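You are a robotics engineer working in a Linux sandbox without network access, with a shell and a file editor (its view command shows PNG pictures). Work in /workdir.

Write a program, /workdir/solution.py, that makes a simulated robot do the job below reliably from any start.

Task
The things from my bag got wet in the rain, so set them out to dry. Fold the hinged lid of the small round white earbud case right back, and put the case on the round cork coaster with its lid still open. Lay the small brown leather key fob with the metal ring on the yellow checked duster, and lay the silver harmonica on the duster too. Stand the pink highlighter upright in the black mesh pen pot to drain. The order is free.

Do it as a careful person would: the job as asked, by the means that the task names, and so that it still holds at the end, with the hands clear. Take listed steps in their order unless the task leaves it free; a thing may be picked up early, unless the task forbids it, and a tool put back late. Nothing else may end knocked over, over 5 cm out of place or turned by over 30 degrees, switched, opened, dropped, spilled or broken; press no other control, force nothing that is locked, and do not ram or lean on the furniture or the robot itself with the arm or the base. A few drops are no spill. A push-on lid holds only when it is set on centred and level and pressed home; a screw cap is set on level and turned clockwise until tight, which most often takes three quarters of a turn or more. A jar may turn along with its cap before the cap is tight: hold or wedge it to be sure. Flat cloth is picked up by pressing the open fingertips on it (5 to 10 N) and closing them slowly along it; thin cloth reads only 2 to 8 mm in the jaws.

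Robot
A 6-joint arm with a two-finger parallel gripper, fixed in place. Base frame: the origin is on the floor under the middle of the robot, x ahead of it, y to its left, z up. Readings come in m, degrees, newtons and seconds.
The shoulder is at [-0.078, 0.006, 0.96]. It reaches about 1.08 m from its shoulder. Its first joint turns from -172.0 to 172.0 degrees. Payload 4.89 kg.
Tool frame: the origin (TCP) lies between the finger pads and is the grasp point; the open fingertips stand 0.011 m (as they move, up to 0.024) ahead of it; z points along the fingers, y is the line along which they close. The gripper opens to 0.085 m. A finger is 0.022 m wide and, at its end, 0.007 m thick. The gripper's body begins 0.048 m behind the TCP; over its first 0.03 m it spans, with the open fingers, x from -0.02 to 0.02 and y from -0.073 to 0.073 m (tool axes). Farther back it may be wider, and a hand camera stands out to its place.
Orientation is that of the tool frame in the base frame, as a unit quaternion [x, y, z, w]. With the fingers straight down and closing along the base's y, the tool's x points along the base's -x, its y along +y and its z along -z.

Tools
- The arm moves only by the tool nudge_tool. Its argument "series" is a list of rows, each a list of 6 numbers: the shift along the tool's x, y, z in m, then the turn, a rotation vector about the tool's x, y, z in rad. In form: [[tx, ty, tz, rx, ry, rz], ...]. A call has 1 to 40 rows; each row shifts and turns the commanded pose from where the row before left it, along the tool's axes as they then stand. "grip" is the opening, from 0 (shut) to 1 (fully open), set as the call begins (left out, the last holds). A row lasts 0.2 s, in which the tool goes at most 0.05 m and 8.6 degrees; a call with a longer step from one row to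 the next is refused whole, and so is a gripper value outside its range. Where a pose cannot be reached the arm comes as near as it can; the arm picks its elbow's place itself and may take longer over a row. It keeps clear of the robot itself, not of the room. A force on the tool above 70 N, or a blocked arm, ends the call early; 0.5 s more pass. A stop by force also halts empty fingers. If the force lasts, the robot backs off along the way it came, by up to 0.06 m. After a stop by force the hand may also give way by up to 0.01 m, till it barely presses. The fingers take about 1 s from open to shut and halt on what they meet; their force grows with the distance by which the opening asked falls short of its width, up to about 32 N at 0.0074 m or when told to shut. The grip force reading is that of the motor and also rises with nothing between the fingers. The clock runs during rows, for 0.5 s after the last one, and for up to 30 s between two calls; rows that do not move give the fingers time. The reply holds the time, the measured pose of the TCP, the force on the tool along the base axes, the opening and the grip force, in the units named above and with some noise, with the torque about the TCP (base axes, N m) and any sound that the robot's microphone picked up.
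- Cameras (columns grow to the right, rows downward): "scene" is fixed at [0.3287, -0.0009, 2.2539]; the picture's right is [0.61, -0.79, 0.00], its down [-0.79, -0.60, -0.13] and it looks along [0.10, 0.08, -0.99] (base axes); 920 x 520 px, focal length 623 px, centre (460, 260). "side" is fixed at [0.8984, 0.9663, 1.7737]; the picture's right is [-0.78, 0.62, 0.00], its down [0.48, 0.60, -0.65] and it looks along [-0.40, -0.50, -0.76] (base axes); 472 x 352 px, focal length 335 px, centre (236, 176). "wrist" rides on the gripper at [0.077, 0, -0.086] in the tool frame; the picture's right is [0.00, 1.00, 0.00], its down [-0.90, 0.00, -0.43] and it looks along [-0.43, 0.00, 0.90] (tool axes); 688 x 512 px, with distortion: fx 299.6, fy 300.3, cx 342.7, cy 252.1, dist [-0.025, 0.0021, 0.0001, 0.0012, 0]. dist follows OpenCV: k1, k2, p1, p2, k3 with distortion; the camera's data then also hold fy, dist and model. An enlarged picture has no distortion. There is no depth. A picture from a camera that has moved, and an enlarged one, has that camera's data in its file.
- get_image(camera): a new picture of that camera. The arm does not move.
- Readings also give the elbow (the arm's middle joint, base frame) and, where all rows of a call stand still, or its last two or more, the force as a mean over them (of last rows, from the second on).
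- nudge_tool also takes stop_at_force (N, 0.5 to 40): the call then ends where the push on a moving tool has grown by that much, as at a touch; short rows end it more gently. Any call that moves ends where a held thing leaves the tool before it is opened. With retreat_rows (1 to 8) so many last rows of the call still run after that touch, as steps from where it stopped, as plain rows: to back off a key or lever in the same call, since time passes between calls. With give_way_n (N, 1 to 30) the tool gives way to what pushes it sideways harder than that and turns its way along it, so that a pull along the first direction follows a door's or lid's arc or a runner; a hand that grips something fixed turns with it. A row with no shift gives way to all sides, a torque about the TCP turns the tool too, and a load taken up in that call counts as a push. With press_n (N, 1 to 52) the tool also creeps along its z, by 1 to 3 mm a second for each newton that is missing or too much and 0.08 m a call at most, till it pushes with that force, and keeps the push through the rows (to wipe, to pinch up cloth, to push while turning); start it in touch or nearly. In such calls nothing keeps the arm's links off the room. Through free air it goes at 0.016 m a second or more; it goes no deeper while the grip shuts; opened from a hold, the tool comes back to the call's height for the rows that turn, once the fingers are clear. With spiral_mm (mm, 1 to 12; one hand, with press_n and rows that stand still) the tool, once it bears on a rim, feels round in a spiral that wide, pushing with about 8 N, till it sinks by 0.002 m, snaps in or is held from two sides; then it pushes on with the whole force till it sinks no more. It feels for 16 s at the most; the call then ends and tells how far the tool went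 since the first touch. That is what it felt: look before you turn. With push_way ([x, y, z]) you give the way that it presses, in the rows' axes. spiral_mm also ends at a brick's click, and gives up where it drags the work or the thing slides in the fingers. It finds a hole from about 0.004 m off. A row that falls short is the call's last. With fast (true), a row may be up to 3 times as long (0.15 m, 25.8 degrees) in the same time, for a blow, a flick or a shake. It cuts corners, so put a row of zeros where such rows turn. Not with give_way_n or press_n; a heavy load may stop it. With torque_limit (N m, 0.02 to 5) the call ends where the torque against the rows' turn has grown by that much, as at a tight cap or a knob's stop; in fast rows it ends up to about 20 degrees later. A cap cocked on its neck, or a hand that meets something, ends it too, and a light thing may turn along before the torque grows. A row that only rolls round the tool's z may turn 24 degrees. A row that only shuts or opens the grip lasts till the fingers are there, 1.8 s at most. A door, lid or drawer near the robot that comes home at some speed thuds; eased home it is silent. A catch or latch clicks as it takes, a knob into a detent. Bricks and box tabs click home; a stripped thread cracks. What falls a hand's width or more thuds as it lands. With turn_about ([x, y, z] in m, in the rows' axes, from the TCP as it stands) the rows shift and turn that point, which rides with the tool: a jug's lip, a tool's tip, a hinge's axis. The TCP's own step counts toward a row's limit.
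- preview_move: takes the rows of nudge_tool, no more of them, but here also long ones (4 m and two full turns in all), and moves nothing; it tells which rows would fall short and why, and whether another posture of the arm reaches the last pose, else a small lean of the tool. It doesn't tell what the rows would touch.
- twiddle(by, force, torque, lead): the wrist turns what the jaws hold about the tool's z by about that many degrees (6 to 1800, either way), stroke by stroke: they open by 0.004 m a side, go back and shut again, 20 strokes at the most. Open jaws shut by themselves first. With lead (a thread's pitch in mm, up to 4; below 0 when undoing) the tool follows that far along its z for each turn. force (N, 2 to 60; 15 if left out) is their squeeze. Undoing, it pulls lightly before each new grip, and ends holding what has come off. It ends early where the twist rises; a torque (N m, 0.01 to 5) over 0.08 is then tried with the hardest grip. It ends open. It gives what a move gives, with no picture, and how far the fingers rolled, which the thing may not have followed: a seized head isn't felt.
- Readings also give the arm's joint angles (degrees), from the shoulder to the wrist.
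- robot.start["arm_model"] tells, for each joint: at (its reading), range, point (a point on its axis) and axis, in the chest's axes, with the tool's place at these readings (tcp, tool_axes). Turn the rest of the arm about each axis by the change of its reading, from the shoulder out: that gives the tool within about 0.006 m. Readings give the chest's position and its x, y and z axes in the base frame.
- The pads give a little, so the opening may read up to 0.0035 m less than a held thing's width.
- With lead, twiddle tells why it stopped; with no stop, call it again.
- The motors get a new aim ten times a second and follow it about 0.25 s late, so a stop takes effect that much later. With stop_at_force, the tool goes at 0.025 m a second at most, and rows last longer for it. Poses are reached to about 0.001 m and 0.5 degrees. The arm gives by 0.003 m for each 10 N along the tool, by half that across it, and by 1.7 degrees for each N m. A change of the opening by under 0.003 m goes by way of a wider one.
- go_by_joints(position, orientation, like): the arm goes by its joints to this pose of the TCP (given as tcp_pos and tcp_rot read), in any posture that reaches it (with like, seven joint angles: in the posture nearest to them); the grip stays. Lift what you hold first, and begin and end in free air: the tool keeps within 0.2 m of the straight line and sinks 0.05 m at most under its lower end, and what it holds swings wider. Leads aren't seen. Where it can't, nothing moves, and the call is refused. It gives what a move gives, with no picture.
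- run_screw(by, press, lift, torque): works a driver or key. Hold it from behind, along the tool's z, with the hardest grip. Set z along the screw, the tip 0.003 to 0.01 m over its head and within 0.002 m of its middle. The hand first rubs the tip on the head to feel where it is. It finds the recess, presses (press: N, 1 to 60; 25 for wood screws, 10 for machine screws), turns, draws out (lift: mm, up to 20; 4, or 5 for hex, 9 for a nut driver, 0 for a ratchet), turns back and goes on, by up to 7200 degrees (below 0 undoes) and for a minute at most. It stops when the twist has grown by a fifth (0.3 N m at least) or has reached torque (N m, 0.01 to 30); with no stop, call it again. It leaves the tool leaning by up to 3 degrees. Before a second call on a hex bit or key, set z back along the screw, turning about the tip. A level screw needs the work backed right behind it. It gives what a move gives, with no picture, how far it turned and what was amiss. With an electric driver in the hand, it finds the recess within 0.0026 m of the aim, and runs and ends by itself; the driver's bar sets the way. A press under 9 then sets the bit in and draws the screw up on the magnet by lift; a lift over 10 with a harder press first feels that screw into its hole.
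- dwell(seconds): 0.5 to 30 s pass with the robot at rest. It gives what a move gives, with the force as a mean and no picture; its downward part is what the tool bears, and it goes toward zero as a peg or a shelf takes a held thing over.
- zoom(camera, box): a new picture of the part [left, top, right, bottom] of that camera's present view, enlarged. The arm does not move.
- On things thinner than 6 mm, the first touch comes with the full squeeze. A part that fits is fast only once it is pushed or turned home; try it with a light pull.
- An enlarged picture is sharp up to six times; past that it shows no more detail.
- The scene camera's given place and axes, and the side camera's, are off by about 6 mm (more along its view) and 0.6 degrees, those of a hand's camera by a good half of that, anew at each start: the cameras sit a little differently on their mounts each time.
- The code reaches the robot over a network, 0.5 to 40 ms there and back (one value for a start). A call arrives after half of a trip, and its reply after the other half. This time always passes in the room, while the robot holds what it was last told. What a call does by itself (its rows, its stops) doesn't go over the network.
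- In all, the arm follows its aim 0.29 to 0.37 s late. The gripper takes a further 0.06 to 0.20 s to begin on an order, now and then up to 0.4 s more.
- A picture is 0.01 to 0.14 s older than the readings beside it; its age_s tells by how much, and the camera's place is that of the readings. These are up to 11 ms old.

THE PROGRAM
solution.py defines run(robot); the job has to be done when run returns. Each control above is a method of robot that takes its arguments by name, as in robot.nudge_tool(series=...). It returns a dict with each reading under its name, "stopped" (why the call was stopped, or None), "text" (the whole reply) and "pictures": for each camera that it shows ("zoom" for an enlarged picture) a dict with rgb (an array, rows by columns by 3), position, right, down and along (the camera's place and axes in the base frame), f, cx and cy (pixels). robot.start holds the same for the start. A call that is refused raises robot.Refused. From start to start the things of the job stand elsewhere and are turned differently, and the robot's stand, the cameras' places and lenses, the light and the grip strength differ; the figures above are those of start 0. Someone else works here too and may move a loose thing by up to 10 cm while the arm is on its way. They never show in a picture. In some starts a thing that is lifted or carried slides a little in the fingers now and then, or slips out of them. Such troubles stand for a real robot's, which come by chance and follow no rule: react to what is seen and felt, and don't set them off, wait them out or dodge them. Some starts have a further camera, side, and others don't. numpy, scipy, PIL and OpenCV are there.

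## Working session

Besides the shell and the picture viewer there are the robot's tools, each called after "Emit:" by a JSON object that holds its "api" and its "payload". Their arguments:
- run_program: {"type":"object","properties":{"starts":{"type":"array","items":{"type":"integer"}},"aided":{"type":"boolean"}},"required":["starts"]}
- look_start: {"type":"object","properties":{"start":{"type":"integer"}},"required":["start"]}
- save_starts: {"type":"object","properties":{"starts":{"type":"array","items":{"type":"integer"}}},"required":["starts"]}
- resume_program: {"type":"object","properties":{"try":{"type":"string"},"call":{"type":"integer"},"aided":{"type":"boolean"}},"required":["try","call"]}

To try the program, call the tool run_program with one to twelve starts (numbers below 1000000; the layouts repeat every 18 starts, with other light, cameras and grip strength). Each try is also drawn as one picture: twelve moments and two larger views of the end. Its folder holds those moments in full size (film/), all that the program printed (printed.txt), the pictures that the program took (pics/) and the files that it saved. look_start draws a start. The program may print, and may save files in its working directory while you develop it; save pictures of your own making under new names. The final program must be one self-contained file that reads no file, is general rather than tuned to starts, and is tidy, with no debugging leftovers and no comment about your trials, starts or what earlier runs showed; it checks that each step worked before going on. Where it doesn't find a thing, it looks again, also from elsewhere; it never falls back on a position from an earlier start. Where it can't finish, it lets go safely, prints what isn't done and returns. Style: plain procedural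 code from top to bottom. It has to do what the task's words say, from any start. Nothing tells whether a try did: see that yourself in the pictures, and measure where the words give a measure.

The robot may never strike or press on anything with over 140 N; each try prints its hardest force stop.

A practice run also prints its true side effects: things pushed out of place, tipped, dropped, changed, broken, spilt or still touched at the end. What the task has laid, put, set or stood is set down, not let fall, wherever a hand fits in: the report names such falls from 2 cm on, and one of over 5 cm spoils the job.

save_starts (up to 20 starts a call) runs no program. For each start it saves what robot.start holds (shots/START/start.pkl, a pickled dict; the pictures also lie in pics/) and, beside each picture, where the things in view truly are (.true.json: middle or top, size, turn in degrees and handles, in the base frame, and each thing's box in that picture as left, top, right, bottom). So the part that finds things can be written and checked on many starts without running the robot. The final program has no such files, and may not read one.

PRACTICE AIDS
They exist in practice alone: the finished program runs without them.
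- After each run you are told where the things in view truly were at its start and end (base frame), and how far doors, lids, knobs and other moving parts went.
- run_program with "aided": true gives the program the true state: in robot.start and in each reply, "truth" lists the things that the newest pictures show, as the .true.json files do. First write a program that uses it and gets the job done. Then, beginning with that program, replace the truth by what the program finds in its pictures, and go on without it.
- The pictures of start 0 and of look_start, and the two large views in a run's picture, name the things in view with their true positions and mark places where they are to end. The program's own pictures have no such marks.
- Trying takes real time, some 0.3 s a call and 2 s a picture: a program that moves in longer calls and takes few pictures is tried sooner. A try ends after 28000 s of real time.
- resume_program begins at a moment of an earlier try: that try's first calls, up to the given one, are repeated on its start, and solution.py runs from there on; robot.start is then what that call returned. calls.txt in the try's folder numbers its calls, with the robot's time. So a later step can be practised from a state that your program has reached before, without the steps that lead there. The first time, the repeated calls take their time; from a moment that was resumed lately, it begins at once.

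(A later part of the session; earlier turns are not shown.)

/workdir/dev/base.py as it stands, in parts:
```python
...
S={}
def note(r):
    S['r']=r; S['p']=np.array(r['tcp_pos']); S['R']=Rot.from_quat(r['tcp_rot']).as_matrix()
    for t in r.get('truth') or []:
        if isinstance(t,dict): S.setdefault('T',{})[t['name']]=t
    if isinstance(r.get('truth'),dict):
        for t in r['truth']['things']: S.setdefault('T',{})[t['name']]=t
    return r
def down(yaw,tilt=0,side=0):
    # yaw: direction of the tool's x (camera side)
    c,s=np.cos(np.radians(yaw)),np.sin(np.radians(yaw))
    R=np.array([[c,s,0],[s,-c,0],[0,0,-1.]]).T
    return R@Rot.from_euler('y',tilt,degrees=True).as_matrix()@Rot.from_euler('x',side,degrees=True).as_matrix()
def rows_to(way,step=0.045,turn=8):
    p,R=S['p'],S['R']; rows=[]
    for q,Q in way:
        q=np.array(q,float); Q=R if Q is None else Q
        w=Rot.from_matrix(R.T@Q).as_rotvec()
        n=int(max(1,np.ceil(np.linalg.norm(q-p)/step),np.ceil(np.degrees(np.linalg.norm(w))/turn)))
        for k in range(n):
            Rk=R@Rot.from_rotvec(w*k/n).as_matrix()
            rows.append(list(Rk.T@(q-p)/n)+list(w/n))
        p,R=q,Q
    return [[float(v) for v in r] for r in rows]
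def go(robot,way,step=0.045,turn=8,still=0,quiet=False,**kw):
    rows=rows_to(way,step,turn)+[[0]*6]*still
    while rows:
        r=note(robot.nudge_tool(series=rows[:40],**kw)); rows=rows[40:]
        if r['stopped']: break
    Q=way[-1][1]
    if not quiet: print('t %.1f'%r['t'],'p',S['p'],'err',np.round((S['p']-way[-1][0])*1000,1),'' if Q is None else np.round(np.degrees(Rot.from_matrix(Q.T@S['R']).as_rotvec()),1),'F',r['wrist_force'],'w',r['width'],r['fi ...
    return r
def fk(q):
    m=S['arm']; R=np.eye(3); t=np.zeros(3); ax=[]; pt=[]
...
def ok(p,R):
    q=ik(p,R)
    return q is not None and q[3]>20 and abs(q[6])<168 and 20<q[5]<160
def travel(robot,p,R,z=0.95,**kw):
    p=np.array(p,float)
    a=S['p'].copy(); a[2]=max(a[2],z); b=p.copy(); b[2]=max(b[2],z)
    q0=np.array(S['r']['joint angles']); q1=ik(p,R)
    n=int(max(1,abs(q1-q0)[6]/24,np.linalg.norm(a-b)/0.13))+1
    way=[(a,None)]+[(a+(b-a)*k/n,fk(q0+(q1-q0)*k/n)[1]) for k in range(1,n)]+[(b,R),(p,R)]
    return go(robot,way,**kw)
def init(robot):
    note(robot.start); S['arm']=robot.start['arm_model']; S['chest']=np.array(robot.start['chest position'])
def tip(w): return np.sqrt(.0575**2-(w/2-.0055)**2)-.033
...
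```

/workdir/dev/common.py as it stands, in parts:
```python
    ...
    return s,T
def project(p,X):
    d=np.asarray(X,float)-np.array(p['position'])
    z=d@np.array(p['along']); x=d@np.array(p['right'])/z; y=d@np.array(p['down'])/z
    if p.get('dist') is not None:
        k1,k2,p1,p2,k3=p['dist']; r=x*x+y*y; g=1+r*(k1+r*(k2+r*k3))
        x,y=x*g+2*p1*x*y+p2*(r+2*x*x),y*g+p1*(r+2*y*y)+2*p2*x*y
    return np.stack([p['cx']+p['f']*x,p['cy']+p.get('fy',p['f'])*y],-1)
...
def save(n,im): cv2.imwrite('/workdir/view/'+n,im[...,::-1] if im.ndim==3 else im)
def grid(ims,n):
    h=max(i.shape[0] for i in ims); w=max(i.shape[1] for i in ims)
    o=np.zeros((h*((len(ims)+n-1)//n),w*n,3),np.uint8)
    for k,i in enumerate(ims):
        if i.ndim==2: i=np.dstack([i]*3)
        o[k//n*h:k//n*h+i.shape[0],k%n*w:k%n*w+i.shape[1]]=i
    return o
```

```bash
cd /workdir; head -c 3800 runs/003*/printed.txt; cd dev; python3 -c "
from common import *
fs=sorted(glob.glob('../runs/003_start16/pics/*.png'))
fs=[f for f in fs if '000_' not in f]
save('a.jpg',grid([cv2.resize(cv2.imread(f)[...,::-1],None,fx=.56,fy=.56,interpolation=cv2.INTER_AREA) for f in fs[1:]],5))"
```

```text
130.53915174148344 -50
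t 5.6 p [0.2258 0.68   0.8356] err [-0.4  1.4  0.4] [ 0.  -0.   0.1] F [0.1, 0.3, 0.1] w 0.059 0.1 None []
[-0.0003472   0.00129673  0.00035671]
[-0.0003472   0.00129673  0.00035671]
t 8.5 p [0.2259 0.6776 0.8344] err [-0.3 -1.  -0.8] [ 0.  -0.   0.1] F [-0.2, -0.6, 0.1] w 0.059 0.1 None []
t 9.4 p [0.227  0.6787 0.8354] err [0.8 0.1 0.2] [ 0.  -0.   0.1] F [-0.9, 0.0, 0.2] w 0.059 0.0 None []
    earbud case [0.196, 0.714, 0.767] 40.0 0 None 
    earbud case lid [0.192, 0.719, 0.796] None None 29.7 
t 11.6 p [0.2014 0.7066 0.8029] err [ 0.  -1.1 -0.2] [-0.4 -0.  -0.4] F [-0.3, -0.2, 0.3] w 0.059 0.1 None []
t 13.1 p [0.2017 0.7083 0.803 ] err [ 0.3  0.6 -0.1] [ 0.5 -0.2 -0.2] F [-0.2, 0.0, -0.4] w 0.0426 0.1 None []
    earbud case [0.196, 0.714, 0.767] 40.0 0 None 
    earbud case lid [0.192, 0.719, 0.796] None None 29.7 
t 14.7 p [0.2017 0.7074 0.803 ] err [ 0.3 -0.3 -0.1] [-0.5  0.3  0.1] F [0.1, 0.6, -0.6] w 0.0381 12.0 None []
    earbud case [0.196, 0.714, 0.767] 40.0 0 None 
    earbud case lid [0.192, 0.718, 0.796] None None 28.9 
t 17.2 p [0.1923 0.7173 0.8121] err [-0.7 -0.2 -0.4] [0.3 0.  0. ] F [-0.4, -0.3, -0.1] w 0.0381 11.6 None []
[0.01, -0.02, -0.02]
    earbud case [0.194, 0.714, 0.767] 40.0 1 None 
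    earbud case lid [0.186, 0.724, 0.799] None None 51.4 
t 19.7 p [0.1836 0.7299 0.8155] err [0.8 0.6 0.2] [-0. -0. -0.] F [0.3, -0.3, -1.2] w 0.0381 11.6 None []
[0.02, 0.05, -0.03]
    earbud case [0.196, 0.715, 0.767] 40.0 0 None 
    earbud case lid [0.182, 0.732, 0.8] None None 77.8 
t 22.3 p [0.1723 0.7412 0.8119] err [-0.6  0.2  1. ] [-0.2 -0.2  0.1] F [0.0, 0.4, 1.0] w 0.0381 11.7 None []
[0.03, 0.0, 0.02]
    earbud case [0.195, 0.715, 0.767] 40.0 1 None 
    earbud case lid [0.175, 0.738, 0.797] None None 103.4 
t 24.2 p [0.1723 0.7412 0.8119] err [0. 0. 0.]  F [-1.1, -0.3, -0.3] w 0.0597 0.0 None []
    earbud case [0.195, 0.715, 0.767] 40.0 0 None 
    earbud case lid [0.176, 0.738, 0.797] None None 103.4 
t 25.6 p [0.1568 0.7591 0.8562] err [-0.   0.1  0.2]  F [0.4, -0.2, 0.2] w 0.0597 0.1 None []
t 27.1 p [0.1951 0.7148 0.856 ] err [ 0.1 -0.2 -1. ] [ 0.  -0.3  0.1] F [0.9, -0.3, -0.3] w 0.0597 0.0 None []
    earbud case [0.195, 0.715, 0.767] 40.0 0 None 
    earbud case lid [0.176, 0.738, 0.797] None None 103.4 
t 28.8 p [0.1951 0.7144 0.7846] err [ 0.1 -0.6  0.7] [0.5 0.2 0.1] F [0.0, 0.0, -0.5] w 0.0597 0.0 None []
t 30.3 p [0.1949 0.7163 0.7838] err [-0.1  1.3 -0.1] [-0.3  0.2 -0.3] F [0.0, -0.7, -0.2] w 0.0375 32.0 None []
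t: 30.3
tcp_pos: [0.1949, 0.7163, 0.7838]
tcp_rot: [0.416, 0.909, 0.003, -0.001]
wrist_force: [0.0, -0.7, -0.2]
mean force: [0.09, -0.13, 0.15]
torque: [0.01, 0.01, 0.0]
width: 0.0375
finger_force: 32.0
joint angles: [68.7, 45.1, 0.0, 81.7, 127.1, 89.9, 117.9]
elbow: [0.1638, 0.2846, 1.2597]
joints allow a turn about the tool's z of: [50.0, -290.0]
chest position: [0.0001, -0.0001, 0.96]
chest axes: [[1.0, 0.0, 0.0], [0.0, 1.0, 0.0], [0.0, 0.0, 1.0]]
    earbud case [0.195, 0.716, 0.767] 40.0 0 None 
    earbud case lid [0.176, 0.739, 0.797] None None 103.6 
t 35.3 p [0.5236 0.4456 0.8082] err [-1.4 -2.4  1.3] [0.5 0.1 0.3] F [0.0, -0.2, -1.2] w 0.0375 31.9 None []
    earbud case [0.524, 0.445, 0.791] 109.0 0 None 
    earbud case lid [0.495, 0.436, 0.821] None None 103.7 
t 38.6 p [0.5257 0.4481 0.7866] err [0.7 0.1 3.7] [-0.1 -0.  -0.1] F [1.1, 1.7, 0.9] w 0.0375 32.0 stopped in row 13: the force on the tool changed by as much as was asked; the commanded pose now lies on the row's line, as far along as the tool got []
t: 38.6
tcp_pos: [0.5257, 0.4481, 0.7866]
tcp_rot: [-0.175, 0.985, 0.001, 0.0]
wrist_force: [1.1, 1.7, 0.9]
torque: [0.0, 0.0, 0.01]
width: 0.0375
finger_force: 32.0
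joint angles: [31.9, 36.3, 0.0, 98.0, 134.3, 89.9, 11.7]
elbow: [0.2674, 
```

View /workdir/view/a.jpg

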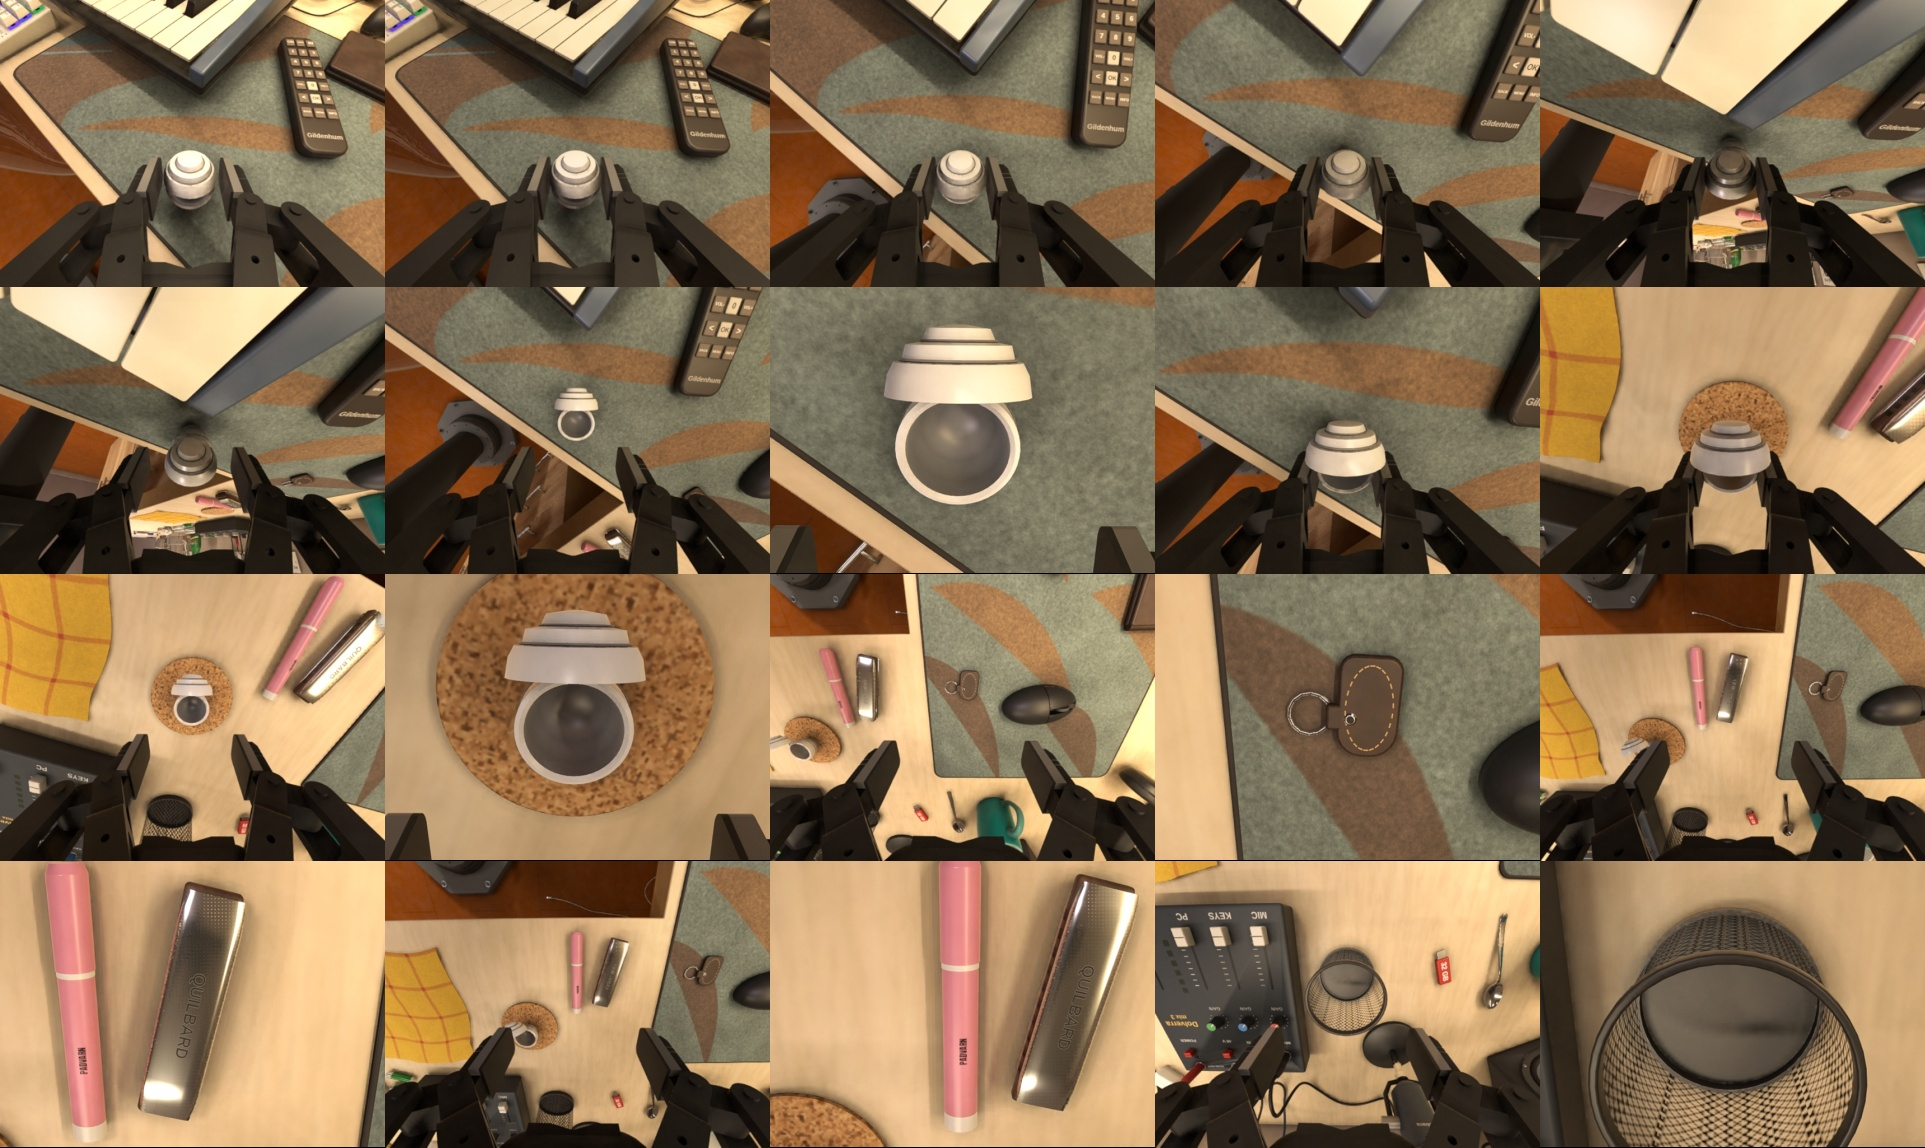

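```bash
cd /workdir; python3 - <<'E'
s=open('dev/base.py').read()
s=s.replace("p,R=S['p'],S['R']; rows=[]","p,R=S['cp'],S['cR']; rows=[]").replace("        p,R=q,Q\n","        p,R=q,Q\n    S['cp'],S['cR']=p,R\n")
s=s.replace("        if r['stopped']: break\n","        if r['stopped']:\n            S['cp']=S['p']\n            if np.linalg.norm(S['R']-S['cR'])>0.03: S['cR']=S['R']\n            break\n")
s=s.replace("note(robot.start); S['arm']","note(robot.start); S['cp'],S['cR']=S['p'],S['R']; S['arm']").replace("a=S['p'].copy()","a=S['cp'].copy()")
s=s.replace("q=np.array(q,float); Q=R if Q is None else Q","q=np.array(q,float); Q=R if Q is None else Rot.from_matrix(Q).as_matrix()")
s+='''
def project(p,X):
    d=np.asarray(X,float)-np.array(p['position'])
    z=d@np.array(p['along']); x=d@np.array(p['right'])/z; y=d@np.array(p['down'])/z
    return np.stack([p['cx']+p['f']*x,p['cy']+p.get('fy',p['f'])*y],-1)
'''
open('dev/base.py','w').write(s)
E
cat dev/base.py - > solution.py <<'E'
def run(robot):
    init(robot); T=S['T']; D=[]
    def keep(tag,r):
        p=dict(list(r['pictures'].values())[0]); p['rgb']=cv2.imencode('.png',p['rgb'])[1]; p['tag']=tag; p['tcp']=S['p']; p['R']=S['R']; p['cp']=S['cp']; p['cR']=S['cR']; p['truth']=r['truth']; D.append(p)
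        for t in r['truth']: T[t['name']]=t
        return p
    def pose(cam,yaw,tilt,side=0):
        R=down(yaw,tilt,side); return cam-R@[.077,0,-.086],R
    names=['duster','coaster','pen pot','harmonica','highlighter','key fob','earbud case lid']
    travel(robot,[0.5,-0.1,1.15],down(180),z=1.15,quiet=True)
    keep('scene',robot.get_image(camera='scene'))
    for x in (0,420):
        for y in (0,237): keep('tile',robot.zoom(camera='scene',box=[x,y,x+500,y+283]))
    c=np.mean([T[n]['centre'] for n in ('duster','coaster','highlighter')],0); az=np.degrees(np.arctan2(c[1],c[0]))
    for dy,tilt,side in [(-80,0,0),(-40,20,15),(0,-10,0),(40,20,-15),(80,0,0)]:
        R=down(az+180+dy,tilt,side)
        travel(robot,[c[0],c[1],1.06],R,z=1.06,quiet=True,still=1)
        keep('cal',robot.get_image(camera='wrist'))
    for n in names:
        c=np.array(T[n]['centre']); az=np.arctan2(c[1],c[0]-.06); u=np.array([np.cos(az),np.sin(az),0]); v=np.array([-u[1],u[0],0]); az=np.degrees(az)
        for k in range(12):
            mid=c*[1,1,0]+[0,0,1.14]-u*(0.07+0.015*k)
            P=[pose(mid+a*u+b*v,az+180,-2*k) for a,b in [(0.025,-0.05),(-0.05,0),(0.025,0.05)]]
            if all(ok(*p) for p in P): break
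        for p,R in P:
            travel(robot,p,R,z=p[2],quiet=True,still=1)
            w=keep('full '+n,robot.get_image(camera='wrist'))
            x,y=project(w,T[n]['centre']); h=46 if n in('key fob','earbud case lid') else 75
            if n!='duster': keep('zoom '+n,robot.zoom(camera='wrist',box=[int(x-h),int(y-h),int(x+h),int(y+h)]))
    pickle.dump(D,open('data.pkl','wb'))
    e=np.array([d['tcp']-d['cp'] for d in D])*1000
    print(e.mean(0).round(1),e.std(0).round(1))
E
```

```text
(no output)
```

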